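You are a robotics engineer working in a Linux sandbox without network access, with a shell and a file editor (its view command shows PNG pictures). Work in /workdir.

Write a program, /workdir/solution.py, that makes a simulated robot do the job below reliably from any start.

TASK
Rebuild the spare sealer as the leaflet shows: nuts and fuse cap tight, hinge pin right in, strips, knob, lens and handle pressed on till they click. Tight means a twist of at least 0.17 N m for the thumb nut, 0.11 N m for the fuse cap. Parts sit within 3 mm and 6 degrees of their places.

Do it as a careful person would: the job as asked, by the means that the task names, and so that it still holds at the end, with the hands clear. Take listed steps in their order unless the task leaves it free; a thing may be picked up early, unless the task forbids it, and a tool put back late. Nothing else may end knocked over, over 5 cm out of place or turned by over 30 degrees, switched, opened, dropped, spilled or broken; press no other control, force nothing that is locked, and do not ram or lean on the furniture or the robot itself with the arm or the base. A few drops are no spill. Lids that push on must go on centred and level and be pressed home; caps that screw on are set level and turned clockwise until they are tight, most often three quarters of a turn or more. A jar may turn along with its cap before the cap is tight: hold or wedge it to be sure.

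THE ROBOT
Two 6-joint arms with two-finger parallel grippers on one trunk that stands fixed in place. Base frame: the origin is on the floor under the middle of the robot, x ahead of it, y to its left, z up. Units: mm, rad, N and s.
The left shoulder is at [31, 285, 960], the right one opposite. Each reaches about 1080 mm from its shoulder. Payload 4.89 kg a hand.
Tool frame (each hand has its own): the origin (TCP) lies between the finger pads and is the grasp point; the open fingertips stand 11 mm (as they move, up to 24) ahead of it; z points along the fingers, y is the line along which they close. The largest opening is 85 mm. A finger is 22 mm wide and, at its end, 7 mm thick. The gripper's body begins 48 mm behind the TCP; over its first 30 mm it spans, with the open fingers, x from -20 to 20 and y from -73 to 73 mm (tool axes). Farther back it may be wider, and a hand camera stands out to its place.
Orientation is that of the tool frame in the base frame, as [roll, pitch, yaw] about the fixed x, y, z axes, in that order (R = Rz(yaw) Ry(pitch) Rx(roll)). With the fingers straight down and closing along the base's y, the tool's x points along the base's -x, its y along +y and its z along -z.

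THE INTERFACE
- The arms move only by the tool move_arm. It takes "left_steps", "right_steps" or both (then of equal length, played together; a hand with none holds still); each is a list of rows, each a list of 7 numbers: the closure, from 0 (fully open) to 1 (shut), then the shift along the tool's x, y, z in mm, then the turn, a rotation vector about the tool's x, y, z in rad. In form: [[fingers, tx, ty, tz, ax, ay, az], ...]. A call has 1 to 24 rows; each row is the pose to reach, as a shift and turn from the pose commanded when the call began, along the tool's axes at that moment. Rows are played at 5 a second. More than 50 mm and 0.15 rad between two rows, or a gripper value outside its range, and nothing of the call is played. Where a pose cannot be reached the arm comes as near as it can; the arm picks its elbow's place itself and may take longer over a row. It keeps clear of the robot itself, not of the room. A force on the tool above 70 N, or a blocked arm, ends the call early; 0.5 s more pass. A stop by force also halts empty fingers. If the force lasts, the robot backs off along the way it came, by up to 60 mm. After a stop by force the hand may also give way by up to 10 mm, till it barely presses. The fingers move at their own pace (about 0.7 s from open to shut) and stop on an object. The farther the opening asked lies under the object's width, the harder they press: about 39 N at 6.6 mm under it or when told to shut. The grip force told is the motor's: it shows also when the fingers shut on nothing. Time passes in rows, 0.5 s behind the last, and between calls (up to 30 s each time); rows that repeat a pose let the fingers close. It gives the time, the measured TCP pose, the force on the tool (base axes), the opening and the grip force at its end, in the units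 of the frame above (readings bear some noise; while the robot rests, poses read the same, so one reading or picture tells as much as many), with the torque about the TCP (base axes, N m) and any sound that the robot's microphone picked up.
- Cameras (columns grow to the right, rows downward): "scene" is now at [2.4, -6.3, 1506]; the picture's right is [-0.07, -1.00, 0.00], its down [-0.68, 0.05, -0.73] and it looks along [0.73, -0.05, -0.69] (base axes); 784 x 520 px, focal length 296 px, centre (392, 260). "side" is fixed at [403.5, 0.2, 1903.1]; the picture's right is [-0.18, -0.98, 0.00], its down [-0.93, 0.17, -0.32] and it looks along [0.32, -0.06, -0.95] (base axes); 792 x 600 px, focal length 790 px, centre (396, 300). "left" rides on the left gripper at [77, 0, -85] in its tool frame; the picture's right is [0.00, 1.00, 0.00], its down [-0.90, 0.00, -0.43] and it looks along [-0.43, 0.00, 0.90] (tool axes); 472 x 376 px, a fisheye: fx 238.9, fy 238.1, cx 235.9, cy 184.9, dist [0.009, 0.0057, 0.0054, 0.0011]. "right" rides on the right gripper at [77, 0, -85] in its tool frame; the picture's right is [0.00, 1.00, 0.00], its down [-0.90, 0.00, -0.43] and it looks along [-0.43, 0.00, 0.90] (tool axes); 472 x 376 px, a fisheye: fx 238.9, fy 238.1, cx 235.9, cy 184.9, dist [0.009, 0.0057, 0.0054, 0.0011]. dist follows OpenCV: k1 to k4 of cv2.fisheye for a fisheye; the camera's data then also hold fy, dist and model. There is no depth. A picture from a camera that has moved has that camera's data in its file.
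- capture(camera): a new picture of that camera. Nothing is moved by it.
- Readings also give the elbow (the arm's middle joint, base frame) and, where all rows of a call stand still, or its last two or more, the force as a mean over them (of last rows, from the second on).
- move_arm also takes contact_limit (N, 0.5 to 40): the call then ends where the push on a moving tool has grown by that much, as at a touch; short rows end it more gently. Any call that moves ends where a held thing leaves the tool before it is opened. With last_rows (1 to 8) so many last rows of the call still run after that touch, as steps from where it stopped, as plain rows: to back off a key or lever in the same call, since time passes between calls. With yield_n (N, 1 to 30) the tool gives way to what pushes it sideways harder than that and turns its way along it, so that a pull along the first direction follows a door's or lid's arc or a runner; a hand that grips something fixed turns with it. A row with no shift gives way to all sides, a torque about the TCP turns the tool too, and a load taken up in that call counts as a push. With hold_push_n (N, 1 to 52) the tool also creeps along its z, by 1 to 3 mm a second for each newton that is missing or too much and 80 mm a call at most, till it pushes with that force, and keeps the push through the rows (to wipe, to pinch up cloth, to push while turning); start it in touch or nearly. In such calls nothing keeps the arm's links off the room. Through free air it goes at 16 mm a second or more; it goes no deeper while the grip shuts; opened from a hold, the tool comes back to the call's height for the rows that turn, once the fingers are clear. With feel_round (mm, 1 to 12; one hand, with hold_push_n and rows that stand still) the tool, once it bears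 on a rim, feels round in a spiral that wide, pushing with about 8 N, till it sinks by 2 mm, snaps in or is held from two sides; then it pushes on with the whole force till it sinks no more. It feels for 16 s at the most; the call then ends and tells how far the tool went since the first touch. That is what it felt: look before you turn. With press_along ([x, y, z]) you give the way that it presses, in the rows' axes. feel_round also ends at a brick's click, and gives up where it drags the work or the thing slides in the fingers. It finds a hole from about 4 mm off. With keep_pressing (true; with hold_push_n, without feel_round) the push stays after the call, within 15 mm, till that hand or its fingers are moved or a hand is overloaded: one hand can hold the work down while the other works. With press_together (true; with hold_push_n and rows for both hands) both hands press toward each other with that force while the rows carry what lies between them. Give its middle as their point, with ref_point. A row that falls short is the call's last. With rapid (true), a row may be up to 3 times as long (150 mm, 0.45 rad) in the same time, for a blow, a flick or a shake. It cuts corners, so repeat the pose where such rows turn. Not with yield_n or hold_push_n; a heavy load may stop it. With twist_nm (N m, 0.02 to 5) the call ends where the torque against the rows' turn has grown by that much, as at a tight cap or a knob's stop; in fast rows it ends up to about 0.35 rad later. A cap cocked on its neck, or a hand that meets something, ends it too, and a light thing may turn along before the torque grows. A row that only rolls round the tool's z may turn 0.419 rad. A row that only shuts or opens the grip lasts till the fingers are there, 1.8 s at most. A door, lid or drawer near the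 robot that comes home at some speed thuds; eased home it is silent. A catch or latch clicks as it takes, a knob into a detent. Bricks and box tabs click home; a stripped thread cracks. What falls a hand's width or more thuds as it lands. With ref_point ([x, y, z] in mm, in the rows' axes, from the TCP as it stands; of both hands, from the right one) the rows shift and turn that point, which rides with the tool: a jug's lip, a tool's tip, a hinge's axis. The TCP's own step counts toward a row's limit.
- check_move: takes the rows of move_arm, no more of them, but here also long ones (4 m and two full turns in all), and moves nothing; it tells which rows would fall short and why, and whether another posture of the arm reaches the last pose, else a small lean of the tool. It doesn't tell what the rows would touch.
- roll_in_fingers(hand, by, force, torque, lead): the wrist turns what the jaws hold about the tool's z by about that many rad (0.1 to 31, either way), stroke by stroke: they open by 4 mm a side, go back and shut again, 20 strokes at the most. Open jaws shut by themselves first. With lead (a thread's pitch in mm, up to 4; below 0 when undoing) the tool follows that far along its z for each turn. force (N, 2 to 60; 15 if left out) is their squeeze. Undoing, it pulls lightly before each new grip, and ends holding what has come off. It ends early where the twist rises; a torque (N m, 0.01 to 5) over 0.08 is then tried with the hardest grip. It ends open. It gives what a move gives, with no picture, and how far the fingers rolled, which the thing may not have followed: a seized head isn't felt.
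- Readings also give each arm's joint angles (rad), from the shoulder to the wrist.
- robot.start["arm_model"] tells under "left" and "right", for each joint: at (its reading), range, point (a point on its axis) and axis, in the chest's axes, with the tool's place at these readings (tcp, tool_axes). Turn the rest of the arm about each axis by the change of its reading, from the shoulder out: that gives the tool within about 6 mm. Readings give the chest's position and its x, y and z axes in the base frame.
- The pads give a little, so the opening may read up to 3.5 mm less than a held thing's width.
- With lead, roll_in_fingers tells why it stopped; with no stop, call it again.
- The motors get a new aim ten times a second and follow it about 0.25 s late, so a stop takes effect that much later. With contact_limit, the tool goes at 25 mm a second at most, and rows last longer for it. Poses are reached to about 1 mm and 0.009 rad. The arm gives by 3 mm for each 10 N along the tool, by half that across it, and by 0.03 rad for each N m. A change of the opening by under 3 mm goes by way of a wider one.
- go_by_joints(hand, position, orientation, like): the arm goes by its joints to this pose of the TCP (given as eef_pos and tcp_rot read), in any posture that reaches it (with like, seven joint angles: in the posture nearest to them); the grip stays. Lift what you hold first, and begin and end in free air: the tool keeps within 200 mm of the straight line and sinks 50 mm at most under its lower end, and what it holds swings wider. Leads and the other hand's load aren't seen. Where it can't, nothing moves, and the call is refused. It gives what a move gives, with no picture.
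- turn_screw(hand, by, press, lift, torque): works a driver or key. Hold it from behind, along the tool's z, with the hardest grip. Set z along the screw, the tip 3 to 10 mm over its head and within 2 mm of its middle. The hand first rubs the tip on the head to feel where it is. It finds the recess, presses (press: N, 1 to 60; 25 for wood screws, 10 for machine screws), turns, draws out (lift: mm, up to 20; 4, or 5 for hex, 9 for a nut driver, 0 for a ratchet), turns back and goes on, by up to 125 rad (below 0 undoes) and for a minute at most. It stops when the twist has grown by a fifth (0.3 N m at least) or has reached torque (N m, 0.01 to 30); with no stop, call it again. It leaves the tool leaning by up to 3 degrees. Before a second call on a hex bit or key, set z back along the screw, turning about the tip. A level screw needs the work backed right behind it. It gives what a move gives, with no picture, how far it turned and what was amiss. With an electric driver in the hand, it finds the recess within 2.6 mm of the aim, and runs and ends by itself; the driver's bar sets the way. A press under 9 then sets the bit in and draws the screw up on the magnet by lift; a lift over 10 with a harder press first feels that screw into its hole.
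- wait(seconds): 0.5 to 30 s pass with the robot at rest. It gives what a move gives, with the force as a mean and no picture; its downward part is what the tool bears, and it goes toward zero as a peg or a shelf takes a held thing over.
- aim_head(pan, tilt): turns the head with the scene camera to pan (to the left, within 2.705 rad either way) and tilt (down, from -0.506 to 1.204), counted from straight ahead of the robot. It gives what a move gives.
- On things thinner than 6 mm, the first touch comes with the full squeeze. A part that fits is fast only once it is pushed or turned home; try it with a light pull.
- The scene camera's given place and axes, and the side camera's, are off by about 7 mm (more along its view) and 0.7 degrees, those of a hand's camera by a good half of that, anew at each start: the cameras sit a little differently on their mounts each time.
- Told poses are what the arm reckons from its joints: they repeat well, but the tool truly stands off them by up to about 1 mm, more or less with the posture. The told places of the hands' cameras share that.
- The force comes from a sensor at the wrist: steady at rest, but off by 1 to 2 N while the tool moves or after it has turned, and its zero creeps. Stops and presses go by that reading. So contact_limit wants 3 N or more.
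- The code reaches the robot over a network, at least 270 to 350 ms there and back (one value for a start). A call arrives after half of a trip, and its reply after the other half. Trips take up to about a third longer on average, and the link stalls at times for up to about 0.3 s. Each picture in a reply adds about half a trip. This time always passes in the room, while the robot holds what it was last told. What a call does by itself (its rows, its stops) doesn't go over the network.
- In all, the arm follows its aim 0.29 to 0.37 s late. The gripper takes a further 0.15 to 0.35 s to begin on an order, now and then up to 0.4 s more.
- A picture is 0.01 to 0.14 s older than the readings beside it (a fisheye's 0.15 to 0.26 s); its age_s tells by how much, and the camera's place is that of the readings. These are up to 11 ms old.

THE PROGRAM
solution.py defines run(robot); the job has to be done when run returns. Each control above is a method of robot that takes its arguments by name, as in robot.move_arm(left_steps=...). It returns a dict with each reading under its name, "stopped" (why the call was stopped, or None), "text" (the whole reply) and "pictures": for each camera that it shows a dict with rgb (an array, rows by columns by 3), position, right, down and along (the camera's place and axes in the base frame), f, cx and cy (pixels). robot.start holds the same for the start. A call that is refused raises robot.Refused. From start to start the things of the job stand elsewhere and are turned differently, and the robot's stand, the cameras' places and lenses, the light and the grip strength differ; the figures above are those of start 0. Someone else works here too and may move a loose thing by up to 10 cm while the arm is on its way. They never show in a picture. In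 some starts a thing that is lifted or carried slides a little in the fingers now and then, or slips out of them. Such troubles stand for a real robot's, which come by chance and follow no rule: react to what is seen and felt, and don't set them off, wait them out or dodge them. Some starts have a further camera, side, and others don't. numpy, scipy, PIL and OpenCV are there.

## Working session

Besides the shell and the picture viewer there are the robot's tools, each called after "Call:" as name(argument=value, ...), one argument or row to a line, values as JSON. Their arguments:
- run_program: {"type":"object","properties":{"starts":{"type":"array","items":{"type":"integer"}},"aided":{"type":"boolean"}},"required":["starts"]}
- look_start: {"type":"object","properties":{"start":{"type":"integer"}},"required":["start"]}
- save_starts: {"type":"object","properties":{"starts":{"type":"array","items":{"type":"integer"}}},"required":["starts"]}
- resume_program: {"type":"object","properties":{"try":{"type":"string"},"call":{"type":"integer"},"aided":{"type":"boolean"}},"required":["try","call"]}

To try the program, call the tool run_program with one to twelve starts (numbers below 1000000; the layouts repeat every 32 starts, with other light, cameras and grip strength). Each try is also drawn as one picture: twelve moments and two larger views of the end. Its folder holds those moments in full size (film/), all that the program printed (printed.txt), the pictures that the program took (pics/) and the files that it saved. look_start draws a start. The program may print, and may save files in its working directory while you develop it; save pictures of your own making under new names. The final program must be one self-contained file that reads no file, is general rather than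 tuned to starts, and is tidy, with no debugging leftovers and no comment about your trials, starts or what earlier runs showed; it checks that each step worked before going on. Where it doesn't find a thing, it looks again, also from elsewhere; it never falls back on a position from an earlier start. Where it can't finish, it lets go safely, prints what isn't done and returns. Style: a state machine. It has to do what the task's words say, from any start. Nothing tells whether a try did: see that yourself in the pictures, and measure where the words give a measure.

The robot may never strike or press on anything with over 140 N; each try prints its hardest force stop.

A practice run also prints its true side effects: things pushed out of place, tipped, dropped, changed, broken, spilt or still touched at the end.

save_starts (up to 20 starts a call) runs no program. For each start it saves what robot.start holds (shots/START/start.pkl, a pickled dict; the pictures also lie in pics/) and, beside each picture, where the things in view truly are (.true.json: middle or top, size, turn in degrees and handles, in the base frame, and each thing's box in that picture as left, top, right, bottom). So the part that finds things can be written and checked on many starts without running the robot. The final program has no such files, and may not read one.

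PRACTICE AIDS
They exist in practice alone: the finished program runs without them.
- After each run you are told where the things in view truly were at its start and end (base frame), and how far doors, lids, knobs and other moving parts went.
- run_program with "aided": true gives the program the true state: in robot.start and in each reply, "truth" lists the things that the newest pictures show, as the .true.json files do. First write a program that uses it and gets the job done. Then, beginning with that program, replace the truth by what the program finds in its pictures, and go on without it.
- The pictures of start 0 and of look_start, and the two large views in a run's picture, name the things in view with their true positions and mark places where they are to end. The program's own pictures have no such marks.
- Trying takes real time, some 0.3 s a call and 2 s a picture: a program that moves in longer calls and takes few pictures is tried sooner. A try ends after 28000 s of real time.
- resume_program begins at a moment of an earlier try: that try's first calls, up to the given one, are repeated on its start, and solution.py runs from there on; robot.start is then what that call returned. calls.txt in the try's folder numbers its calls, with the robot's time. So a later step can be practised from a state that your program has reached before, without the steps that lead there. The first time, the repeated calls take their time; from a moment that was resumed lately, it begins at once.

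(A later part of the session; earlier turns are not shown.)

```bash
cd /workdir; cat dev/p4_plan.py
```

```text
# --------------------------------------------------------------------------
# Obstacles, as heights over the bench
# --------------------------------------------------------------------------
MAP_X, MAP_Y = np.arange(-420, 460), np.arange(-760, 760)
MARGINS = (1, 3, 5, 9)                     # sideways clearances ...
CRAMPED = np.array([0.0, 0.5, 1.6, 5.0, np.inf])   # ... and the cost of lacking none, one, ... or all of them


def relief(solids):
    """The heights of the solids, in tenths of a mm, on a 1 mm grid."""
    heights = np.zeros((len(MAP_X), len(MAP_Y)), np.int16)
    for shape in (Shape(s) for s in solids if s.colour):
        reach = np.abs(shape.R[0]) @ shape.half[0]
        i, j = (slice(*np.searchsorted(axis, [c - r, c + r + 1]))
                for axis, c, r in zip((MAP_X, MAP_Y), shape.centre[0], reach))
        grid = lattice(MAP_X[i], MAP_Y[j], 600)
        top = np.maximum(600 - shape.cast(grid.reshape(-1, 3), -Z)[0], 0).reshape(grid.shape[:2])
        heights[i, j] = np.maximum(heights[i, j], top * 10)
    return heights


def cells(points):
    i = np.clip(points[..., 0] + np.float32(0.5 - MAP_X[0]), 0, len(MAP_X) - 1).astype(np.int32)
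    j = np.clip(points[..., 1] + np.float32(0.5 - MAP_Y[0]), 0, len(MAP_Y) - 1).astype(np.int32)
    return i * len(MAP_Y) + j


def widened(image, radius):
    shape = cv2.MORPH_ELLIPSE if radius < 10 else cv2.MORPH_RECT
    return cv2.dilate(image, cv2.getStructuringElement(shape, (2 * radius + 1,) * 2))


def skin(shape, spacing):
    """Points all over the surface of a shape."""
    found = []
    for s in shape.solids:
        axes = [np.linspace(-1, 1, int(np.ceil(2 * h / spacing)) + 1) for h in s.half]
        p = np.stack(np.meshgrid(*axes), axis=-1).reshape(-1, 3)
        p = p[np.abs(p).max(1) > 0.999]
        if s.is_round:
            p[:, :2] = unit(p[:, :2]) * np.abs(p[:, :2]).max(1, keepdims=True)
        found.append(apply(s.T, p * s.half))
    points = np.vstack(found)
    return points[shape.distance(points) > -0.4]


@lru_cache(maxsize=64)
def hull(width, play):
    """Points on a gripper that opens from a width by some play; the foremost come first."""
    solids = gripper(width + play).solids
    pads = skin(Shape(*solids[0:2], *solids[6:8]), 7.5) + Z * (tip_ahead(width) - tip_ahead(width + play))
    pads = pads[(pads[:, 2] > tip_ahead(width) - 9) | (np.abs(pads[:, 0]) > 10)]
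    inner = pads[np.abs(pads[:, 1]) < (width + play) / 2 + 0.1] * (1, width / max(width + play, 1), 1)
    points = np.vstack([pads, inner, skin(Shape(*solids[2:6], *solids[8:12]), 15), skin(Shape(*solids[12:]), 36)])
    return points[np.argsort(-points[:, 2], kind='stable')].astype(np.float32)


class Terrain:
    def __init__(self, heights, shunned=()):
        self.heights, self.shunned = heights.ravel(), shunned
        layers = [heights]
        for radius in np.diff((0, *MARGINS)):
            layers.append(widened(layers[-1], radius))
        self.near = cv2.merge(layers[1:]).reshape(-1, len(MARGINS))
        self.wide = widened(layers[-1], 10).ravel()
        self.far = widened(layers[-1], 55).ravel()

    def cramp(self, tools, points):
        """The cost of having so little room at each pose; infinite where the points touch something."""
        lacking = np.zeros(len(tools), int)
        for some in np.split(points, (16, 80, 240, 400)):
            todo = np.flatnonzero(lacking < len(MARGINS))
            for batch in np.array_split(todo, len(todo) // 2000 + 1):
                p = carried(tools[batch], some)
                low = self.near.take(cells(p), axis=0) > (p[..., 2:] * 10 - 12).astype(np.int16)
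                lacking[batch] = np.maximum(lacking[batch], low.any(1).sum(1))
        return CRAMPED[lacking] + sum(3 * ramp(norm((tools - T) @ (50, 0, -100, 1)), 40, 15) for T in self.shunned)

    def rise(self, tools, points):
        """By how much each pose must be lifted for the points to pass well over everything."""
        p = carried(tools, points)
        return (self.wide[cells(p)] / 10 + 14 - p[..., 2]).max(1)


# --------------------------------------------------------------------------
# What an arm can reach
# --------------------------------------------------------------------------
ARM_BASE = np.array([60.0, -420.0, 960.0])     # of the right arm; the left one is its mirror image
UPPER_ARM, FOREARM, SIDESTEP, WRIST, TOOL = 425.0, 392.0, 134.0, 100.0, 242.0
ROLL_LIMIT = 2.88
MOST_TILT = 61 * DEG


class Arm:
    def __init__(self, name, bench):
        self.name, self.side = name, 1 if name == 'left' else -1
        self.bench = bench                 # the bench frame in the base frame, as this arm reckons it
        self.mirror = np.array([1, -self.side, 1])

    @property
    def base(self):
        return apply(inverse(self.bench), ARM_BASE * self.mirror)

    def posture(self, tools):
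        """For poses of the tool: the last joint's angle, the reach to spare and points in wrist and forearm."""
        tools = self.bench @ tools
        x, z, p = (tools[:, :3, k] * self.mirror for k in (0, 2, 3))
        wrist = p - TOOL * z - ARM_BASE
        pan = np.arctan2(wrist[:, 1], wrist[:, 0]) - np.arcsin(np.minimum(SIDESTEP / norm(wrist[:, :2]), 1))
        across = np.c_[-np.sin(pan), np.cos(pan), 0 * pan]
        out = unit(np.cross(z, across))
        roll = np.arctan2(np.sum(np.cross(x, out) * z, 1), -np.sum(x * out, 1))
        knuckle = wrist - WRIST * out
        end = knuckle - SIDESTEP * across
        spare = np.minimum(UPPER_ARM + FOREARM - norm(end), norm(end) - 230)
        links = np.stack([wrist, knuckle, end, 0.8 * end], axis=1)
        return roll, spare, apply(inverse(self.bench), (links + ARM_BASE) * self.mirror)

    def strain(self, tools, terrain, retreat=np.zeros(3)):
        """The cost of taking each pose and retreating from it; infinite where the arm cannot."""
        roll, spare, links = self.posture(tools)
        spare = np.minimum(spare, self.posture(pose(retreat) @ tools)[1])
        tilt = np.arccos(np.clip(-tools[:, 2, 2], -1, 1))
        able = (spare > 2) & (np.abs(roll) < ROLL_LIMIT) & (tilt < MOST_TILT)
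        able &= (links[..., 2] - 72 > terrain.far[cells(links)] / 10).all(1)
        cost = np.square(tilt / (35 * DEG)) + 1.5 * ramp(spare, 25, 0) ** 2 + 0.06 * roll ** 2
        return np.where(able, cost, np.inf)

    def route(self, start, goal, terrain, points):
        """Poses from above the start to above the goal that keep the points clear and the wrist in range."""
        rolls = self.posture(np.array([start, goal]))[0]
        a, b = start[:3, 2], goal[:3, 2]
        tilt = unit(np.cross(a, b)) * np.arctan2(norm(np.cross(a, b)), a @ b)
        way = goal[:3, 3] - start[:3, 3]
        length = norm(way) + 150 * (norm(tilt) + abs(rolls[1] - rolls[0]))
        shares = np.linspace(0, 1, int(length / 12) + 2)
        path = np.array([pose(start[:3, 3] + s * way, turn(tilt * s) @ start[:3, :3]) for s in shares])
        spins = self.side * (self.posture(path)[0] - np.interp(shares, (0, 1), rolls))
        path = np.array([T @ flat(0, 0, 0, spin) for T, spin in zip(path, spins)])
        for _ in range(4):
            least = path[:, 2, 3] + terrain.rise(path, points)
            z = np.maximum(path[:, 2, 3], (least - 0.6 * length * np.abs(shares - shares[:, None])).max(1))
            path[:, 2, 3] = np.minimum(np.maximum.accumulate(z), np.maximum.accumulate(z[::-1])[::-1])
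            inward = (self.base - path[:, :3, 3])[:, :2]
            lack = np.maximum(4 - self.posture(path)[1], 0) * np.sign(norm(inward) - 600)
            path[:, :2, 3] += 1.1 * lack[:, None] * unit(inward)
        return path

    def viewpoint(self, target, eye, terrain):
        """The tool pose that shows the target from as near the wanted eye as may be, and its cost."""
        target, eye = np.asarray(target, float), np.asarray(eye, float)
        inward = unit((self.base - eye) * (1, 1, 0))
        mounts = np.array([flat(0, 0, 0, a * DEG) @ pose(R=turn(-X * lean)) @ inverse(CAMERA)
                           for a in range(0, 360, 10) for lean in (0.05, 0.2)])
        tools, costs = [], []
        for back, up in product((0, 20, 45, 80, 120, 180, 260), (0, 40, 90)):
            place = eye + back * inward + up * Z
            along = unit(target - place)
            right = unit(np.cross(X, along))
            tools.append(pose(place, np.c_[right, np.cross(along, right), along]) @ mounts)
            costs.append(np.full(len(mounts), (back + up) / 25))
        tools = np.vstack(tools)
        costs = np.concatenate(costs) + self.strain(tools, terrain)
        able = np.isfinite(costs)
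        costs[able] += np.where(terrain.rise(tools[able], hull(OPENING, 0)) > 0, np.inf, 0)
        return tools[costs.argmin()], costs.min()

    def resting(self):
        """A pose drawn back to the arm's own side, high over everything."""
        place = self.base + (260, self.side * 330, 170)
        return pose(place, turn(Z * self.side * 65 * DEG) @ DOWN)


# --------------------------------------------------------------------------
# Choosing how to hold a part
# --------------------------------------------------------------------------
RELEASE = 4                                # the fingers let go by opening this much
DETOUR = 2.0                               # the cost of setting a part down on the way


def holds_on(kind, grip, side, pitch):
    """Tool poses in a part's frame with the pads on a grip's faces, and their costs."""
    length, height = np.ptp(grip.along), np.ptp(grip.up)
    face = lattice(np.arange(grip.along[0], grip.along[1] + 1), np.arange(*grip.up, 0.5) + 0.25, 0)
    face = face.reshape(-1, 3)[:, [0, 2, 1]]
    enough = 2 * min(height, 13) * min(length + 1, PAD[0])
    R = turn(Y * pitch) @ turn(Z * side) @ DOWN
    top = Z * np.clip(np.mean(grip.up) + 30 * np.cos(pitch), *grip.up)
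    if length > 50:
        places = [(top + X * x, abs(x) * kind.shape.radius / 3000) for x in range(-90, 91, 10)
                  if grip.along[0] <= x <= grip.along[1]]
    else:
        offsets = np.array([4, 7, 10, 13, 16, 20][:6 if abs(np.sin(2 * pitch)) > 0.6 else 2]) * (1 + length / 30)
        places = [(top + R[:, 0] * a, min(abs(a), 8) / 5) for a in (0, *offsets, *-offsets)]
    for (place, cost), depth in product(places, (2.5, 4, 5.5, 7, 8.5, 10, 11.5, 13.5, 16, 19, 22)):
        tip = place + depth * R[:, 2]
        q = (face - tip) @ R
        touch = np.sum((np.abs(q[:, 0]) < PAD[0] / 2 - 0.5) & (q[:, 2] < 0) & (q[:, 2] > -PAD[1])) / enough
        if touch > 0.28:
            G = pose(grip.place, turn(grip.turned)) @ pose(tip - tip_ahead(grip.width) * R[:, 2], R)
            yield G, cost + 5 * (1 - min(touch, 1)) ** 2 + 0.3 / touch


@lru_cache(maxsize=None)
def holds(kind):
    """The ways to hold a part: tool poses in its frame, widths, costs and whether it can be fitted so."""
    found = []
    for grip in kind.grips:
        main = grip is kind.grips[0]
        points = hull(grip.width + 8, 0)
        tips = points[points[:, 2] > points[0, 2] - 0.1]
        behind = points[(points[:, 2] < -45) & (points[:, 2] > -135) & (np.abs(points[:, 1]) < 25)]
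        pitches = [a * DEG for a in np.arange(-180, 180, 7.5) if abs(a) <= grip.pitch]
        for side, pitch in product((0,) if main and kind.turns > 1 else (0, np.pi), pitches):
            for G, cost in holds_on(kind, grip, side, pitch):
                if kind.shape.distance(apply(G, tips)).min() > 1.4 and kind.shape.distance(apply(G, behind)).min() > 6:
                    found.append((G, grip.width, cost + 1.5 * (not main), main))
    return tuple(np.array(column) for column in zip(*found))


class Site:
    """A pose of a part, with each arm's best tool pose and its cost for each way of holding it there."""

    def __init__(self, kind, T, arms, terrain, play=12, retreat=Z * 50, leans=(0,), aloft=False):
        G, width, own_cost, main = holds(kind)
        self.kind, self.T, self.play, self.aloft = kind, T, play, aloft
        self.turns = np.vstack([about(Z * (kind.grips[0].up[1] - 5), X * a * DEG) @ kind.likenesses for a in leans])
        poses = T @ self.turns
        up = poses[:, 2, :3] @ G[:, :3, :3]
        apt = (-up[..., 2] > np.cos(MOST_TILT)) & (main[:, None] | (self.turns[:, 2, 2] > 0.999))
        if kind.turns == ROUND:
            apt &= np.abs(up[..., 1]) < 0.1
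        hold, like = np.nonzero(apt)
        tools = poses[like] @ G[hold]
        strains = [arm.strain(tools, terrain, retreat) for arm in arms]
        able = np.isfinite(strains).any(0)
        cost = own_cost[hold] / 2 + 10 * np.abs(self.turns[like, 1, 2]) + 2 * np.abs(tools[:, 2, 1])
        for w in set(width):
            some = able & (width[hold] == w)
            cost[some] += terrain.cramp(tools[some], hull(w, play))
        eyes = (tools @ CAMERA)[:, :3, 3] + retreat
        cost += 1.5 * (TALL.cast(eyes, apply(T, kind.shape.middle) - eyes).min(0) < 0.9)
        self.cost, self.like = {}, {}
        for arm, strain in zip(arms, strains):
            table = np.full(apt.shape, np.inf)
            table[hold, like] = cost + strain
            self.cost[arm], self.like[arm] = table.min(1), table.argmin(1)

    def only(self, allowed, *arms):
        """The same site with just some of the holds, and of the arms."""
        site = copy(self)
        site.cost = {arm: np.where(allowed & (arm in arms), cost, np.inf) for arm, cost in self.cost.items()}
        return site

    @property
    def least(self):
        return min(cost.min() for cost in self.cost.values())


class Leg:
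    """The best way to carry a part from one site to another in one hold."""

    def __init__(self, source, goal):
        costs = {arm: source.cost[arm] + goal.cost[arm] for arm in source.cost}
        self.hand = min(costs, key=lambda arm: costs[arm].min())
        self.number = number = costs[self.hand].argmin()
        self.cost = costs[self.hand][number]
        self.hold, self.width = (column[number] for column in holds(source.kind)[:2])
        self.turn_at_source, self.turn_at_goal = (site.turns[site.like[self.hand][number]] for site in (source, goal))
        self.source, self.goal = source, goal

    def gripped(self, H):
        """A part's pose in the tool frame once the closing fingers have centred it."""
        pads = H @ self.hold
        H = about(Z * 15, np.cross(pads[:3, 1], Y)) @ H
        return shifted(H, -Y * apply(H @ self.hold, Z * 15)[1])


def total(legs):
    return sum(leg.cost + DETOUR for leg in legs) - DETOUR


def free_spots(kind, rests, terrain, arms, near):
    """Poses on the bare table, with room around them, that are handy for all of these arms."""
    places = lattice(np.arange(BENCH_X[0] + 55, 140, 20), np.arange(-480, 480, 20), 0).reshape(-1, 3)
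    ways, points = stances(kind, rests, 15), skin(kind.shape, 14)
    if kind is ELEMENT:                    # its ribbon can only be taken where it lies hollow
        yield from (T for T in RIBS if terrain.heights[cells(apply(T, points))].max() <= 10 * T[2, 3])
    for T in ways:
        spots = np.array([shifted(T, p - apply(T, kind.shape.middle) * (1, 1, 0)) for p in places])
        covered = carried(spots, points)
        free = (terrain.wide[cells(covered)].max(1) == 0) & (covered[..., 0].min(1) > BENCH_X[0] + 30)
        cost = norm((places - near)[:, :2]) / 8 + terrain.far[cells(places)] / 20 + np.where(free, 0, np.inf)
        cost += sum(np.maximum(norm((places - arm.base)[:, :2]) - 780, 0) for arm in arms)
        for _ in range(14 // len(ways) + 1):
            best = cost.argmin()
            if free[best]:
                yield spots[best]
            cost += 60 * (norm(places - places[best]) < 50)


def hand_overs(kind, arms, terrain):
    """Pairs of sites, low over the board, at which one hand gives a long part and the other takes it."""
    to_bench = inverse(arms[0].bench)
    place = np.array([-170, np.clip(apply(to_bench, X * 650)[1], -350, 350), 110])
    out = unit((place - to_bench[:3, 3]) * (1, 1, 0))
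    for way, roll in product((out, -out)[:3 - kind.turns], (45, -45, 135, -135)):
        T = pose(place, np.c_[way, np.cross(Z, way), Z] @ turn(X * roll * DEG)) @ pose(-kind.shape.middle)
        site = Site(kind, T, arms, terrain, 30, aloft=True)
        own, along = {}, {}
        for arm in arms:
            tools = T @ site.turns[site.like[arm]] @ holds(kind)[0]
            own[arm] = (np.abs(tools[:, :3, 2] @ out) < 0.01) & (tools[:, :3, 2] @ np.cross(out, Z) * arm.side > 0)
            along[arm] = (tools[:, :3, 3] - T[:3, 3]) @ out
        for (giver, taker), x in product((arms, arms[::-1]), (-50, -30, 30, 50)):
            yield (site.only(own[giver] & (np.abs(along[giver] - x) < 1), giver),
                   site.only(own[taker] & (np.abs(along[taker] - x) > 39), taker))


def best_way(source, goal, stops, count):
    """The cheapest legs to the goal by way of so many stops at most; a stop is a site to come to and one to leave."""
    stops = [stop for stop in stops if np.isfinite(stop[0].least + stop[1].least)]
    onward = [(goal, [])]

    def best_from(start):
        return min(([Leg(start, site), *legs] for site, legs in onward), key=total)

    for _ in range(count):
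        onward = [(goal, [])] + [(arrival, best_from(departure)) for arrival, departure in stops]
    return best_from(source)


def plan(step, T, arms, terrain):
    """The legs of the best way to bring a part from T to its place; their total is infinite if there is none."""
    kind, way = step.kind, step.seat[:3, 2]
    goal = Site(kind, shifted(step.seat, way * step.short), arms, terrain, RELEASE, way * (step.entry + 10))
    goal = goal.only(holds(kind)[3], *arms)
    leans = (0,) if kind.turns == ROUND else range(-24, 25, 8) if kind in (BAR, STRIP) else (-8, 0, 8)
    tumbled = bool(T[2, 2] < 0.7)
    options = []
    for play, penalty in ((12, 0), (7, 1.5), (4, 4)):
        source = Site(kind, T, arms, terrain, play, leans=leans)
        legs = [Leg(source, goal)]
        if total(legs) > max(5, source.least + goal.least + DETOUR):
            ends = [min(arms, key=lambda arm: site.cost[arm].min()) for site in (source, goal)]
            rests = [usual_rest(kind), *kind.rests * tumbled]
            spots, stops = list(free_spots(kind, rests, terrain, ends, T[:3, 3])), []
            if tumbled and kind.is_long:
                spots += free_spots(kind, rests, terrain, arms, T[:3, 3])
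                stops += hand_overs(kind, arms, terrain)
            stops += [(Site(kind, spot, arms, terrain),) * 2 for spot in spots]
            legs = best_way(source, goal, stops, 2 + 2 * tumbled)
        options.append((total(legs) + penalty, legs))
        if total(legs) < 6:
            break
    return min(options, key=lambda option: option[0])[1]


def way_down(leg, arms, terrain, near):
    """A leg that sets down the part as it is held."""
    kind = leg.source.kind
    in_hand = leg.goal.only(np.arange(len(holds(kind)[0])) == leg.number, leg.hand)
    spots = free_spots(kind, [usual_rest(kind), *kind.rests[:1]], terrain, [leg.hand], near)
    sites = [Site(kind, spot, arms, terrain, 7) for spot in spots] + [leg.source] * (not leg.source.aloft)
    return min((Leg(in_hand, site) for site in sites), key=lambda way: way.cost)


# --------------------------------------------------------------------------
# Pressing, dragging and turning
# --------------------------------------------------------------------------
def fingertips_on(top):
    """Tool poses that put the shut fingertips on a point from above."""
    tools = []
    slants = np.array([0, 8, -8, 16, -16, 25, -25, 35, -35]) * DEG
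    for yaw, pitch, roll in product(np.arange(0, 360, 22.5) * DEG, slants, slants):
        R = turn(Z * yaw) @ turn(Y * pitch) @ turn(X * roll) @ DOWN
        lowest = -np.sign(R[2].round(3)) * (PAD[0] / 2, 7.5, tip_ahead(0))
        tools += [pose(top - R @ (lowest + X * x), R) for x in ((0,) if pitch else (0, 8, -8))]
    return np.array(tools)


def pressing_pose(step, favoured, arms, terrain):
    """An arm, and its pose with the shut fingertips on a part that is home."""
    top = apply(step.seat, Z * (200 - step.kind.shape.paint(Z * 200, -Z)[1][0]))
    if step.fix is Fix.PUSH:
        turns = [turn(X * a * DEG) @ turn(Y * b * DEG) @ turn(Z * c) @ DOWN
                 for a, b, c in product(range(-40, 41, 10), range(-40, 1, 10), (0, np.pi))]
        tools = np.array([pose(top - 4 * Z - R @ (PAD[0] / 2 * np.sign(R[0, 0]), 0, tip_ahead(0)), R) for R in turns])
    else:
        tools = fingertips_on(top)
    cramp = terrain.cramp(pose(Z * 2) @ tools, hull(0, 0))
    costs = {arm: arm.strain(tools, terrain, 20 * step.seat[:3, 2]) + cramp + (arm is not favoured) for arm in arms}
    arm = min(arms, key=lambda arm: costs[arm].min())
    if np.isinf(costs[arm].min()):
        raise Mishap('there is no room to press it')
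    return arm, tools[costs[arm].argmin()]


def ways_to_slide(kind, T):
    """Poses of the shut fingertips on a part, with a way in which they can slide it without tipping it."""
    placed = Shape(*kind.shape.moved(T))
    if kind is ARM:                        # it clings to the table, so it is pushed from one end
        ends = apply(T, [(x, 0, 33) for x in (198, -198)]) - 6 * Z
        for end, other in (ends, ends[::-1]):
            tools = fingertips_on(end)
            way = unit((other - end) * (1, 1, 0))
            yield tools[((carried(tools, hull(0, 0)[:80]) - end) @ way).max(1) < 11], way
        return
    above = apply(T, kind.shape.middle) + Z * 200
    top, bottom = above - Z * placed.paint(above, -Z)[1][0], placed.edges[0][:, 2].min()
    tools, tipping = fingertips_on(top), max(0.5 * (top[2] - bottom) - 4, 0)
    for way in (turn(Z * a * DEG) @ X for a in range(0, 360, 10 if kind.shape.radius > 60 else 30)):
        if placed.distance(np.r_[top[:2], bottom + 2] + way * tipping)[0] < 1:
            yield tools, way


def dragging(kind, T, arms, terrain):
    """An arm, its pose at a hemmed-in part and a shift that brings the part to where it can be taken."""
    points = apply(T, skin(kind.shape, 4))
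    points = points[terrain.heights[cells(points)] < 10 * points[:, 2] + 15]
    options = []
    for tools, way in ways_to_slide(kind, T):
        costs = {arm: 0 for arm in arms}
        for length in range(0, 230 if kind is ARM else 160, 5):
            moved = points + way * length
            if np.any(terrain.heights[cells(moved)] > 10 * moved[:, 2] + 15) or moved[:, 0].min() < BENCH_X[0]:
                break
            if length in (0, 15, 35, 60, 100, 150, 185, 220):
                there = pose(way * length) @ tools
                cramp = terrain.cramp(there, hull(0, 0))
                costs = {arm: np.maximum(costs[arm], arm.strain(there, terrain, Z * 50) + cramp) for arm in arms}
                arm = min(arms, key=lambda arm: costs[arm].min())
                if length and np.isfinite(costs[arm].min()):
                    cost = Site(kind, shifted(T, way * length), arms, terrain).least + costs[arm].min() / 2
                    options.append((cost + length / 100, arm, tools[costs[arm].argmin()], way * length))
    cost, *drag = min(options, key=lambda option: option[0], default=(np.inf,))
    return drag if np.isfinite(cost) else None


ARC_STEP = 2 * np.pi / 45


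def screwing_arc(step, favoured, arms, terrain):
    """An arm, and its poses along the longest clockwise stroke on a nut or cap that is home."""
    grip = step.kind.grips[0]
    options = []
    for pitch in np.array([0, 5, -5, 10, -10, 18, -18]) * DEG:
        R = turn(Y * pitch) @ DOWN
        hold = pose(Z * max(grip.up[1] - 16, 1.5) - tip_ahead(grip.width) * R[:, 2], R)
        tools = np.array([step.seat @ flat(0, 0, 0, -k * ARC_STEP) @ hold for k in range(45)])
        room = np.isfinite(terrain.cramp(tools, hull(grip.width, 7)))
        for arm in arms:
            able = room & np.isfinite(arm.strain(tools, terrain, Z * 35))
            for first in np.flatnonzero(able & ~np.roll(able, 1)):
                count = np.roll(able, -first).argmin()
                worth = count + 6 * (arm is favoured) - 40 * abs(pitch)
                options.append((worth, arm, np.roll(tools, -first, axis=0)[:count]))
    if not options:
        raise Mishap('there is no room to turn it')
    return max(options, key=lambda option: option[0])[1:]
```

```bash
cd /workdir; cat dev/p5_hand.py; cat dev/lib.py; cat dev/sd.py dev/lg.py dev/sm.py dev/rep.py; ls runs | tail -14
```

```text
# --------------------------------------------------------------------------
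# Moving a hand
# --------------------------------------------------------------------------
SCATTER = np.diag([0.45] * 3 + [0.004] * 3) ** 2      # of the poses reached about those commanded
EMPTY = 1.5                                # fingers closer than this hold nothing
GIVE = 0.3                                 # mm by which the arm gives for each newton


def between(start, goal, step, angle=0.14):
    """Poses along the straight way to a goal, no farther apart than a step and an angle."""
    way, swing = goal[:3, 3] - start[:3, 3], turn_vector(goal[:3, :3] @ start[:3, :3].T)
    n = int(max(norm(way) / step, norm(swing) / angle)) + 1
    return [pose(start[:3, 3] + way * k / n, turn(swing * k / n) @ start[:3, :3]) for k in range(1, n + 1)]


def apart(A, B):
    """The distance and the angle between two poses."""
    return norm(A[:3, 3] - B[:3, 3]), norm(turn_vector(A[:3, :3] @ B[:3, :3].T))


def thinned(path, step, angle):
    """As few poses along a path as keep within a step and an angle of each other."""
    dense = [T for A, B in zip(path, path[1:]) for T in between(A, B, step / 6, angle / 6)]
    kept = [path[0]]
    for T, following in zip(dense, dense[1:]):
        distance, swing = apart(kept[-1], following)
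        if distance > step or swing > angle:
            kept.append(T)
    return kept[1:] + [path[-1]]


class Hand(Arm):
    def __init__(self, robot, name, bench, sounds):
        super().__init__(name, bench)
        self.robot = robot
        self.mount = np.eye(4)             # from the camera's told pose to its true one
        self.tint = None
        self.parked = False
        self.sounds = sounds               # a list to which it adds what it hears
        self.reply = robot.start
        self.aim = self.reckoned()         # the commanded pose, in the base frame
        self.doubt = SCATTER               # the covariance of its error
        self.opening = min(self.gap, OPENING)

    def reading(self, name):
        return np.asarray(self.reply[f'{self.name}_{name}'], float)

    def reckoned(self):
        roll, pitch, yaw = self.reading('tcp_rot')
        return pose(self.reading('eef_pos'), turn(Z * yaw) @ turn(Y * pitch) @ turn(X * roll))

    @property
    def T(self):
        return inverse(self.bench) @ self.aim

    @property
    def actual(self):
        """The tool's pose at its measured place."""
        return inverse(self.bench) @ pose(self.reading('eef_pos'), self.aim[:3, :3])

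    @property
    def gap(self):
        return float(self.reading('finger_gap'))

    @property
    def force(self):
        return self.reading('force') @ self.bench[:3, :3]

    @property
    def twist(self):
        return self.reading('wrist_torque')[2]

    def track(self, aim):
        """Note a newly commanded pose. Rows are relative, so the readings are used to keep it from drifting."""
        lever = np.eye(6)
        lever[:3, 3:] = np.cross(np.eye(3), (aim - self.aim)[:3, 3]).T
        doubt = lever @ self.doubt @ lever.T + SCATTER / 200
        gain = doubt @ np.linalg.inv(doubt + SCATTER)
        measured = self.reckoned()
        miss = np.r_[(measured - aim)[:3, 3], turn_vector(measured[:3, :3] @ aim[:3, :3].T)]
        self.aim, self.doubt = nudged(aim, aim[:3, 3], gain @ miss), doubt - gain @ doubt

    def follow(self, poses, opening=None, **options):
        """Play poses as rows. Gives the reason if the call was stopped."""
        self.opening = self.opening if opening is None else float(np.clip(opening, 0, OPENING))
        for first in range(0, len(poses), 24):
            some = poses[first:first + 24]
            moves = inverse(self.T) @ np.array(some)
            rows = [[1 - self.opening / OPENING, *map(float, (*M[:3, 3], *turn_vector(M[:3, :3])))] for M in moves]
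            self.reply = self.robot.move_arm(**{f'{self.name}_steps': rows}, **options)
            self.sounds.append(self.reply.get('heard') or '')
            aim, measured, stopped = self.bench @ some[-1], self.reckoned(), self.reply['stopped']
            if stopped and "on the row's line" in stopped and apart(aim, self.aim)[1] < 0.003:
                way = unit((aim - self.aim)[:3, 3])
                aim = shifted(self.aim, way * (way @ (measured - self.aim)[:3, 3]))
            elif stopped or 'hold_push_n' in options:
                aim, self.doubt = measured, 2 * SCATTER
            distance, angle = apart(aim, measured)
            if distance > 10 or angle > 0.06:
                aim, self.doubt, stopped = measured, 100 * SCATTER, stopped or 'the arm fell short'
            if stopped:
                self.aim, self.doubt = aim, self.doubt + SCATTER / 4
                return stopped
            if max(apart(aim, self.aim)) > 0.001:
                self.track(aim)
        return None

    def move(self, goal, step=20.0, opening=None, **options):
        return self.follow(between(self.T, goal, step), opening, **options)

    def shift(self, way, step=20.0, opening=None, **options):
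        return self.move(shifted(self.T, way), step, opening, **options)

    def jaws(self, opening):
        self.follow([self.T], opening)

    def grasp(self, width):
        """Shut the fingers. Tells whether they stop on something of this width."""
        self.jaws(0)
        return max(width - 4, EMPTY) < self.gap < width + 4

    def roll(self, poses):
        """Follow poses round the tool's axis, going on when a light grip is taken for a lost one."""
        while poses and self.follow(poses, rapid=True):
            if self.gap < EMPTY or 'left the tool' not in (self.reply['stopped'] or ''):
                raise Mishap(f'the {self.name} hand was held up in turning')
            poses = poses[np.argmin([apart(T, self.T)[1] for T in poses]) + 1:]

    def push(self, way, force):
        """Go slowly along a way. Tells whether something stopped it with this force."""
        return bool(self.shift(way, 2, contact_limit=force))

    def feel(self, way, radius):
        """Press along a way and feel round for a hole."""
        along = [float(a) for a in way @ self.T[:3, :3]]
        if not self.follow([self.T] * 2, hold_push_n=8, press_along=along, feel_round=radius):
            self.aim = shifted(self.reckoned(), -GIVE * self.reading('force'))
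            self.doubt = np.diag([2.0] * 3 + [0.004] * 3) ** 2
            self.move(self.actual)

    def travel(self, goal, terrain, opening=None, load=None):
        """Go to a pose over the top of everything; load holds points of a carried part, in the tool frame."""
        widths = {round(self.gap), round(self.gap if opening is None else opening)}
        points = np.vstack([hull(min(w, OPENING), 0) for w in widths] + ([] if load is None else [load]))
        path = self.route(self.T, goal, terrain, points)
        self.parked = False
        step, angle = (46, 0.3) if load is None else (26, 0.14)
        poses = between(self.T, path[0], step / 2) + thinned(path, step, angle) + between(path[-1], goal, 15)
        stopped = self.follow(poses + [goal], opening, rapid=load is None)
        if stopped:
            raise Mishap(f'the {self.name} hand was held up: {stopped}')

    def look(self):
        picture = self.robot.capture(camera=self.name)['pictures'][self.name]
        told = inverse(self.bench) @ camera_pose(picture)
        fingers = Shape(*gripper(min(self.gap, OPENING)).moved(inverse(CAMERA @ self.mount))[:14])
        view = View(picture, told @ self.mount, fingers, self.tint)
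        view.tool = told @ inverse(CAMERA)
        self.tint = view.tint if self.tint is None else self.tint
        return view

    def calibrate(self, views, sigma, reaches):
        """Fit this arm's bench frame (x, y, z, yaw) and its camera's mount to views of the sealer."""
        def placed(x):
            return self.bench @ flat(*x[:4]), pose(x[4:7] + self.mount[:3, 3], turn(x[7:]) @ self.mount[:3, :3])

        def cameras(x):
            bench, mount = placed(x)
            return [inverse(bench) @ view.told @ mount for view in views]

        x, support, _ = adjust(LANDMARKS, views, cameras, (*sigma, 3, 3, 6, 0.007, 0.007, 0.007), reaches, None, 330)
        for view, C in zip(views, cameras(x)):
            view.C = C
        self.bench, self.mount = placed(x)
        return support
import os
os.environ['OPENBLAS_NUM_THREADS']='1'
import glob,pickle,json,time,sys
for _f in sorted(glob.glob('/workdir/dev/p[0-9]_*.py')): exec(compile(open(_f).read(),_f,'exec'))
from sheet import sheet
np.set_printoptions(precision=2,suppress=True,linewidth=170)
def draw(v,items,centre=None,r=None,size=400,text=''):
    """items: list of (shape,T)"""
    uv=np.vstack([v.project(apply(T,sh.outline(apply(inverse(T),v.C[:3,3]))[0])) for sh,T in items])
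    if centre is None: c=(uv.max(0)+uv.min(0))/2; r=r or np.ptp(uv,axis=0).max()/2+10
    elif len(centre)==2: c=np.array(centre,float)
    else: c=v.project(np.array(centre,float))
    k=size/2/r; A=np.array([[k,0,size/2-k*c[0]],[0,k,size/2-k*c[1]]])
    im=cv2.warpAffine(v.rgb[...,::-1].copy(),A,(size,size),flags=cv2.INTER_CUBIC)
    for q in (uv-c)*k+size/2:
        if np.abs(q).max()<3000: cv2.circle(im,tuple(np.round(q*16).astype(int)),10,(255,0,255),-1,cv2.LINE_AA,4)
    cv2.putText(im,text,(3,12),0,0.42,(0,255,255),1)
    return im
def xyzr(T): return np.r_[T[:3,3],turn_vector(T[:3,:3])/DEG]
def true_things(s):
    return list({(t['name'],tuple(t['centre'])):t for f in glob.glob(f'/workdir/shots/{s%32}/pics/*.true.json') for t in json.load(open(f))['things']}.values())
def survey(s):
    run,cal=pickle.load(open('/workdir/dev/cal.pkl','rb'))[s]
    d=pickle.load(open(run+'/survey.pkl','rb')); vs=[]; ti={}
    for p in d['data']:
        if p['rep']==0:
            B,M=cal[p['hand']]
            v=View(p,inverse(B)@camera_pose(p)@M,Shape(*gripper(85).moved(inverse(CAMERA@M))[:14]),ti.get(p['hand'])); ti.setdefault(p['hand'],v.tint); v.i=p['i']; v.hand=p['hand']; vs.append(v)
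    B=cal['right'][0]
    return vs,B,inverse(B)@d['S']@d['L']
def vw(run,n):
    d=pickle.load(open(glob.glob(f'/workdir/runs/{run}/vw/{n}.pkl')[0],'rb')); d['p']['rgb']=cv2.imdecode(d['p']['png'],1)
    return mkview(d['p'],d['B'],d['M'],d['gap'],d['tint']),d
def load_pic(run,n):
    f=glob.glob(f'{run}/pics/{n:03d}_[lr]*.png')[0]; p=json.load(open(f[:-4]+'.json')); p['rgb']=cv2.imread(f)[...,::-1].copy(); return p,('left' if 'left' in f.split('/')[-1] else 'right')
def mkview(p,B,M,gap,tint): return View(p,inverse(B)@camera_pose(p)@M,Shape(*gripper(min(gap,85)).moved(inverse(CAMERA@M))[:14]),tint)
def run_views(run,lo=0,hi=10**6,state=None):
    out=[]
    for n in sorted(int(f.split('/')[-1][:-4]) for f in glob.glob(f'/workdir/runs/{run}/vw/*.pkl')):
        if lo<=n<=hi and (state is None or pickle.load(open(glob.glob(f'/workdir/runs/{run}/vw/{n}.pkl')[0],'rb'))['state']==state):
            v,d=vw(run,n); v.n=n; v.d=d; out.append(v)
    return out
def run_bench(run,n=None):
    ns=sorted(int(f.split('/')[-1][:-4]) for f in glob.glob(f'/workdir/runs/{run}/st/*.pkl')); n=ns[0] if n is None else max(k for k in ns if k<=n)
    d=pickle.load(open(glob.glob(f'/workdir/runs/{run}/st/{n}.pkl')[0],'rb')); b=Bench(d['L']); b.clutter=cv2.imdecode(d['clutter'],-1).astype(np.int16)
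    for p,(T,f) in zip(b.parts,d['parts']): p.T,p.fitted=T,f
    return b,d
def run_survey(run):
    b,d=run_bench(run); H={h[0]:h for h in d['hands']}; vs=run_views(run,0,60,'calibrate')
    for v in vs: h=H[v.d['hand']]; v.C=inverse(h[1])@v.told@h[2]
    return b,vs
"""drop outcomes: sd.py RUN KIND_REGEX [width]"""
import sys,subprocess,re
o=subprocess.run(['python3','/workdir/dev/sm.py',sys.argv[1],'','5000'],capture_output=True,text=True).stdout
rows=[]
for l in o.split('\n'):
    if l.startswith('--'): run=l.split()[1].split('start')[1]
    elif re.match(r'\d',l) and re.search(sys.argv[2],l.split()[1]) and '!' in l:
        ok='GAVE' not in l and 'TIME' not in l and 'UNFIN' not in l
        l=re.sub(r' (o-?\d+|feel|snap|set_d|C\d\S+)','',l)
        for a,b in (('!is hard to get at','!hard'),('!is not to be seen','!unseen'),('!fingers did not get it','!miss'),('!fingers met something on way down','!met'),('!did not go in','!notin'),('!is not in its place','!place'),('NONE drag !hard','NO'),('!fingertips did not come down where they ','!tips'),('F- F- !unseen','UNSEEN'),(' !drop',''),('!is no longer where was','!gone'),('!did not come down on table','!table')): l=l.replace(a,b)
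        l=re.sub(r'!\w+ hand was held up: (stopped in row \d+ ?)?','!held ',l)
        rows.append((int(l.split()[0]),ok,f'{run}: '+l.split(' ',1)[1]))
for i,ok,l in sorted(rows): print('+' if ok else '-',l[:int(sys.argv[3]) if len(sys.argv)>3 else 200])
"""lg.py RUN FROM_REGEX N [SKIP_REGEX]"""
import sys,re,glob
run,pat,n=sys.argv[1:4]; skip=sys.argv[4] if len(sys.argv)>4 else r'aim miss|      match'
for f in sorted(glob.glob(f'/workdir/runs/{run}/log.txt')):
    L=open(f).read().split('\n'); i=next((i for i,l in enumerate(L) if re.search(pat,l)),None)
    if i is None: continue
    k=int(n); L=[l for l in (L[i:] if k>0 else L[:i+1]) if not re.search(skip,l)]
    print('--',f.split('/')[-2])
    for l in (L[:k] if k>0 else L[k:]): print(re.sub(r' +',' ',re.sub(r"(, )?'[ (a-z]*hand\)': .*",'',l)).replace('the force on the tool changed by as much','TOUCH').replace('[ ','[').strip()[:170])
"""one line a step: sm.py RUN_GLOB [filter]"""
import sys,re,glob
num=lambda s:[float(x) for x in re.findall(r'-?\d+\.?\d*',s)]
for f in sorted(glob.glob(f'/workdir/runs/{sys.argv[1]}/log.txt')):
    out=[]; idx=None; last=''
    for l in open(f):
        l=re.sub(r' +',' ',l.strip()).replace('[ ','[').replace(' ]',']')
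        if l.startswith('=='): last=l
        if l.startswith('== plan') and l.split()[2]!=idx: idx=l.split()[2]; out.append(f"{idx} {l.split()[-4]} #{l.split()[-2][4:]}")
        elif l.startswith('SEEK') and 'None' in l and not out: print('  ',l)
        elif not out:
            if re.match(r'[a-zN][a-z ]+:|Traceback|.*Error',l): print('  ',l[:100])
        elif l.startswith('PLAN'): out[-1]+=' '+l.split()[1]
        elif l.startswith('HELD'):
            n=num(l)
            if max(map(abs,n))>1.9: out[-1]+=f' H({n[0]:.0f},{n[2]:.0f},{n[4]:.0f}d)'
        elif l.startswith('OVER'):
            t=f' o{num(l)[2]:.0f}'.replace('-0','0')
            if not out[-1].endswith(t) and not out[-1].endswith(t+' snap'): out[-1]+=t
        elif l.startswith('#'):
            out[-1]+=' feel'*('feel_' in l)+' SLIP'*('left the tool' in l)+''.join(' '+x for x in re.findall(r"heard': '([^']*)",l) if x!='thud')
        elif l.startswith('CHECK'): n=num(l); out[-1]+=f' C{n[0]:.0f}({n[1]:.1f},{n[2]:.1f}){n[3]*100:.0f}'
        elif l.startswith('TIGHT'): out[-1]+=' T'+l[6:]
        elif l.startswith('SEEK'): out[-1]+=' moved:'+l.split('[')[0].split()[-1]
        elif l.startswith('FOUND'):
            a,b=l.split('true'); n=num(a); t=num(b); t=[t[i:i+5] for i in range(0,len(t),5)]
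            if n and t: e=min(t,key=lambda q:sum((u-v)**2 for u,v in zip(q[:3],n))); out[-1]+=f" F(z{n[2]:.0f} t{n[3]:.0f}/{e[4]:.0f} e{sum((u-v)**2 for u,v in zip(e[:3],n))**.5:.0f})"
            else: out[-1]+=f' F(z{n[2]:.0f} t{n[3]:.0f})' if n else ' F-'
        elif re.match('== (drag|press|hand_over|set_down)',l): out[-1]+=' '+l.split()[1][:5].strip('_')
        elif l.startswith('Not fitted'): out[-1]+=' !UNFINISHED'
        elif re.match(r'[a-z][a-z ]+:|Traceback|.*Error',l): out[-1]+=' !'+('drop' if 'purpose' in l else l.split(':',1)[-1].replace('the ','').replace('it ','').strip()[:40])
    print('--',f.split('/')[-2],*last.split()[1:3],*last.split()[-3:])
    pat=sys.argv[2] if len(sys.argv)>2 else ''
    for o in out:
        if re.search(pat,o): print(o[:int(sys.argv[3]) if len(sys.argv)>3 else 330])
def rep(f,*pairs):
    f='/workdir/dev/'+f; s=open(f).read()
    for a,b in zip(pairs[::2],pairs[1::2]):
        if isinstance(a,tuple):
            assert s.count(a[0])==1,(s.count(a[0]),a[0]); i=s.index(a[0]); j=s.index(a[1],i+1) if a[1] else len(s); s=s[:i]+b+s[j:]
        else:
            assert s.count(a)==1,(s.count(a),a); s=s.replace(a,b)
    open(f,'w').write(s)
015_start26
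015_start3
016_start11
016_start23
016_start24
016_start25
016_start26
016_start27
016_start28
016_start29
016_start30
016_start6
016_start7
016_start9
```

```bash
cd /workdir; python3 dev/sm.py '016_start7' '^1[5-7]' 250 | head -12; grep -n "== plan 16" runs/016_start7/log.txt | tail -5; python3 dev/lg.py 016_start7 'GAVE UP' -22
```

```text
-- 016_start7 recover 17 t2306.1 call943 cpu312
15 arm #487 l0 !drop F(z90 t115/116 e2) l9w18^>r4>l1 hand set_d l1 H(0,2,0d) o37 o14 feel o-2 C4(0.3,1.3)50
16 pin #594 r1 !drop F(z6 t85/16 e2) r1 o52 o24 feel o1 press
17 handle #656 l0 !drop F(z10 t0) l0 o14 snap o0 C3(1.3,1.1)71
16 pin #708 press !GAVE UP
17 handle #713 press feel !could not be pressed home F(z120 t2) press feel !could not be pressed home F(z120 t2) l1 o-1 pop o14 o1 snap o-1 C3(0.5,0.9)71
16 pin #781 press !GAVE UP
17 handle #786 press feel !could not be pressed home F(z119 t0) press feel !could not be pressed home F(z120 t2) l1 o-1 pop o15 o2 feel o1 snap o-1 C3(0.8,0.2)69
16 pin #856 press !GAVE UP
17 handle #861 press feel !could not be pressed home F(z120 t2) press feel !could not be pressed home F(z120 t2) l1 o-1 o14 o1 snap o-1 C3(1.1,0.7)68
16 pin #929 press !GAVE UP
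17 handle #934 press feel !could not be pressed home !TIME
1175:== plan 16 hinge pin t1501.8 call636 cpu256
1311:== plan 16 hinge pin t1677.4 call708 cpu267
1432:== plan 16 hinge pin t1865.6 call781 cpu283
1558:== plan 16 hinge pin t2072.0 call856 cpu297
1681:== plan 16 hinge pin t2257.8 call929 cpu311
-- 016_start7
#699 t1660 l4 conta10 > [30.1 144.2 134. ] F -0.5 -2.5 7.9 M -0.47 0.01 0.02 g 39.9 31.1
OVER [-0.72 -0.72 -0.24 -0.07 0.09 0. ]
#700 t1663 l1 > [30.2 144.1 134.2] F 0.1 0.3 -0.2 M -0.05 0.04 0.0 g 44.1 0.1
#701 t1664 l2 > [30. 145. 162.9] F -0.1 0.1 -0.5 M -0.01 -0.03 -0.01 g 44.1 0.1
== check 17 handle t1664.0 call701 cpu267
#702 t1666 l1 > [29.9 145. 162.8] F 0.0 0.1 -0.3 M -0.01 0.0 -0.01 g 69.9 0.1
#703 t1669 l9 > [35.6 146.2 210.6] F -1.1 -3.8 -0.2 M 0.5 -0.13 -0.05 g 85.1 0.1
#704 capture left []
#705 t1672 l11 > [32.1 139.1 210.3] F -1.9 -7.9 -0.3 M 1.05 -0.19 -0.1 g 85.1 0.0
#706 capture left []
#707 t1677 l18 > [32.4 153.3 210.1] F 0.3 0.2 0.0 M -0.02 0.05 -0.01 g 85.1 0.1
#708 capture left []
CHECK 3 [1.29 1.09] 0.71 3.0
== plan 16 hinge pin t1677.4 call708 cpu267
== press 16 hinge pin t1677.4 call708 cpu267
#709 t1682 l11 > [-43.4 -159.9 143.7] F -0.6 -4.0 -0.6 M 0.53 -0.05 -0.02 g 0.0 23.0
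#710 t1685 l8 conta5 > [-43.4 -159.5 108.9] F -0.7 -0.1 0.3 M -0.01 -0.1 0.0 g 0.0 23.4
#711 t1689 l18 conta12 > [-15.2 -159.8 109. ] F -0.9 0.4 -0.3 M 0.0 0.04 0.0 g 0.0 22.0 row 18: TOUCH
#712 t1690 l1 > [-22.9 -159.3 109. ] F 0.3 -0.1 0.0 M 0.03 0.03 0.02 g 0.0 23.3
#713 t1692 l1 > [-23.3 -159.6 109.3] F 0.1 0.1 -0.1 M 0.01 0.0 0.0 g 0.0 23.6
== check 16 hinge pin t1691.6 call713 cpu268
skip: GAVE UP
```

```bash
cd /workdir; python3 dev/sd.py '016*' . 230 | grep -v '^+' | head -40
```

```text
- 28: bar #50 r1 F(z59 t0/57 e2) press !could not be pressed home F(z59 t0/59 e2) press !could not be pressed home F(z59 t0/59 e2) !GAVE UP
- 11: element #129 l0 F(z3 t180/180 e1) NO F(z3 t180/180 e1) NO F(z3 t180/180 e1) !GAVE UP
- 23: element #140 l1 F(z52 t180) NO F(z52 t180) NO F(z52 t180) !GAVE UP
- 28: element #159 r1 F(z71 t9/14 e1) press !could not be pressed home F(z71 t0/4 e2) press !could not be pressed home F(z70 t11/11 e2) !GAVE UP
- 9: element #148 r0 F(z3 t0/0 e1) r4w18>r0 r0 !miss F(z21 t1/0 e1) r1 !miss !GAVE UP
- 25: cover #217 r3 UNSEEN UNSEEN UNSEEN UNSEEN UNSEEN !GAVE UP
- 6: cover #294 l3 F(z74 t25/155 e31) l3 !miss F(z75 t25/155 e33) l5 !miss UNSEEN !GAVE UP
- 26: strip #328 l4 F(z72 t106/105 e1) r7w8^>l4>l4 !met F(z71 t107/105 e1) l7w8^>r4>l4 !met F(z72 t107/105 e1) !GAVE UP
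- 27: strip #330 l4 F(z6 t103/90 e2) NONE drag F(z6 t103/90 e2) NONE drag F(z6 t103/90 e2) NONE drag F(z6 t103/90 e2) NONE drag F(z6 t103/90 e2) !GAVE UP
- 24: strip #413 l2 UNSEEN UNSEEN UNSEEN UNSEEN UNSEEN !GAVE UP
- 26: strip #403 l2 F- F(z68 t139/142 e2) r15w8p4^>l5 drag !hard F- F(z68 t139/142 e1) r15w8p4^>l5 drag !hard F- F(z68 t139/142 e2) !GAVE UP
- 9: strip #355 r3 UNSEEN UNSEEN UNSEEN UNSEEN UNSEEN !GAVE UP
- 24: buffer #1012 r2 !TIME
- 26: module #765 NONE drag !tips F(z18 t0/0 e0) NONE drag !tips F(z18 t0/0 e1) NONE drag !tips F(z18 t0/0 e1) !GAVE UP
- 9: module #960 r1 !notin !notin r1 !notin !notin r2 !notin !notin r0>r0 r0 !notin !TIME
- 26: knob #857 NONE drag F(z9 t0/0 e1) NONE drag F(z9 t0/0 e1) NONE drag F(z9 t0/0 e1) NONE drag F(z9 t0/0 e1) !TIME
- 23: arm #563 r1 F- F(z99 t108) l11w18>l7w18^>r4>r1 drag UNSEEN UNSEEN !TIME
- 25: arm #942 r0 F(z44 t17/0 e2) !TIME
- 27: arm #747 r1 UNSEEN UNSEEN !TIME
- 28: arm #562 r0 UNSEEN UNSEEN UNSEEN !TIME
- 29: arm #512 r1 F(z36 t17/0 e102) r1 pop !notin !notin H(11,15,25d) r2 !gone F(z15 t90/90 e2) r4w18>l7w18^>r4 !GAVE UP
- 30: arm #608 l1 F(z96 t9/74 e11) r2 !miss UNSEEN UNSEEN !TIME
- 6: arm #730 r1 UNSEEN UNSEEN !TIME
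- 11: pin #573 l2w8>l1 F- F(z27 t173/67 e839) l4w8>l8w8>l1 !miss F(z25 t172/67 e837) l5w8>l8w8>l1 !miss F(z19 t171/67 e830) !GAVE UP
- 11: pin #798 l4w8>l8w8>l1 !gone F(z27 t173/67 e838) l4w8>l8w8>l1 !miss F(z25 t172/67 e837) l4w8>l8w8>l1 !miss F(z23 t172/67 e833) !GAVE UP
- 29: pin #639 r2 F(z81 t3/69 e321) r4 !miss F(z25 t173/69 e207) r5w8>r8w8>r1 !miss F(z23 t172/69 e206) !GAVE UP
- 7: pin #708 press !GAVE UP
- 7: pin #781 press !GAVE UP
- 7: pin #856 press !GAVE UP
- 7: pin #929 press !GAVE UP
- 11: handle #906 press !could not be pressed home F(z120 t1) press !could not be pressed home F(z120 t1) l0 pop H(0,-0,4d) !TIME
- 29: handle #736 l1 F(z10 t180) l5^>r5w21>r5w21^>l5 hand r5w21^>l5 hand SLIP !held F(z16 t0) l2 press !could not be pressed home !UNFINISHED
- 7: handle #934 press !could not be pressed home !TIME
```

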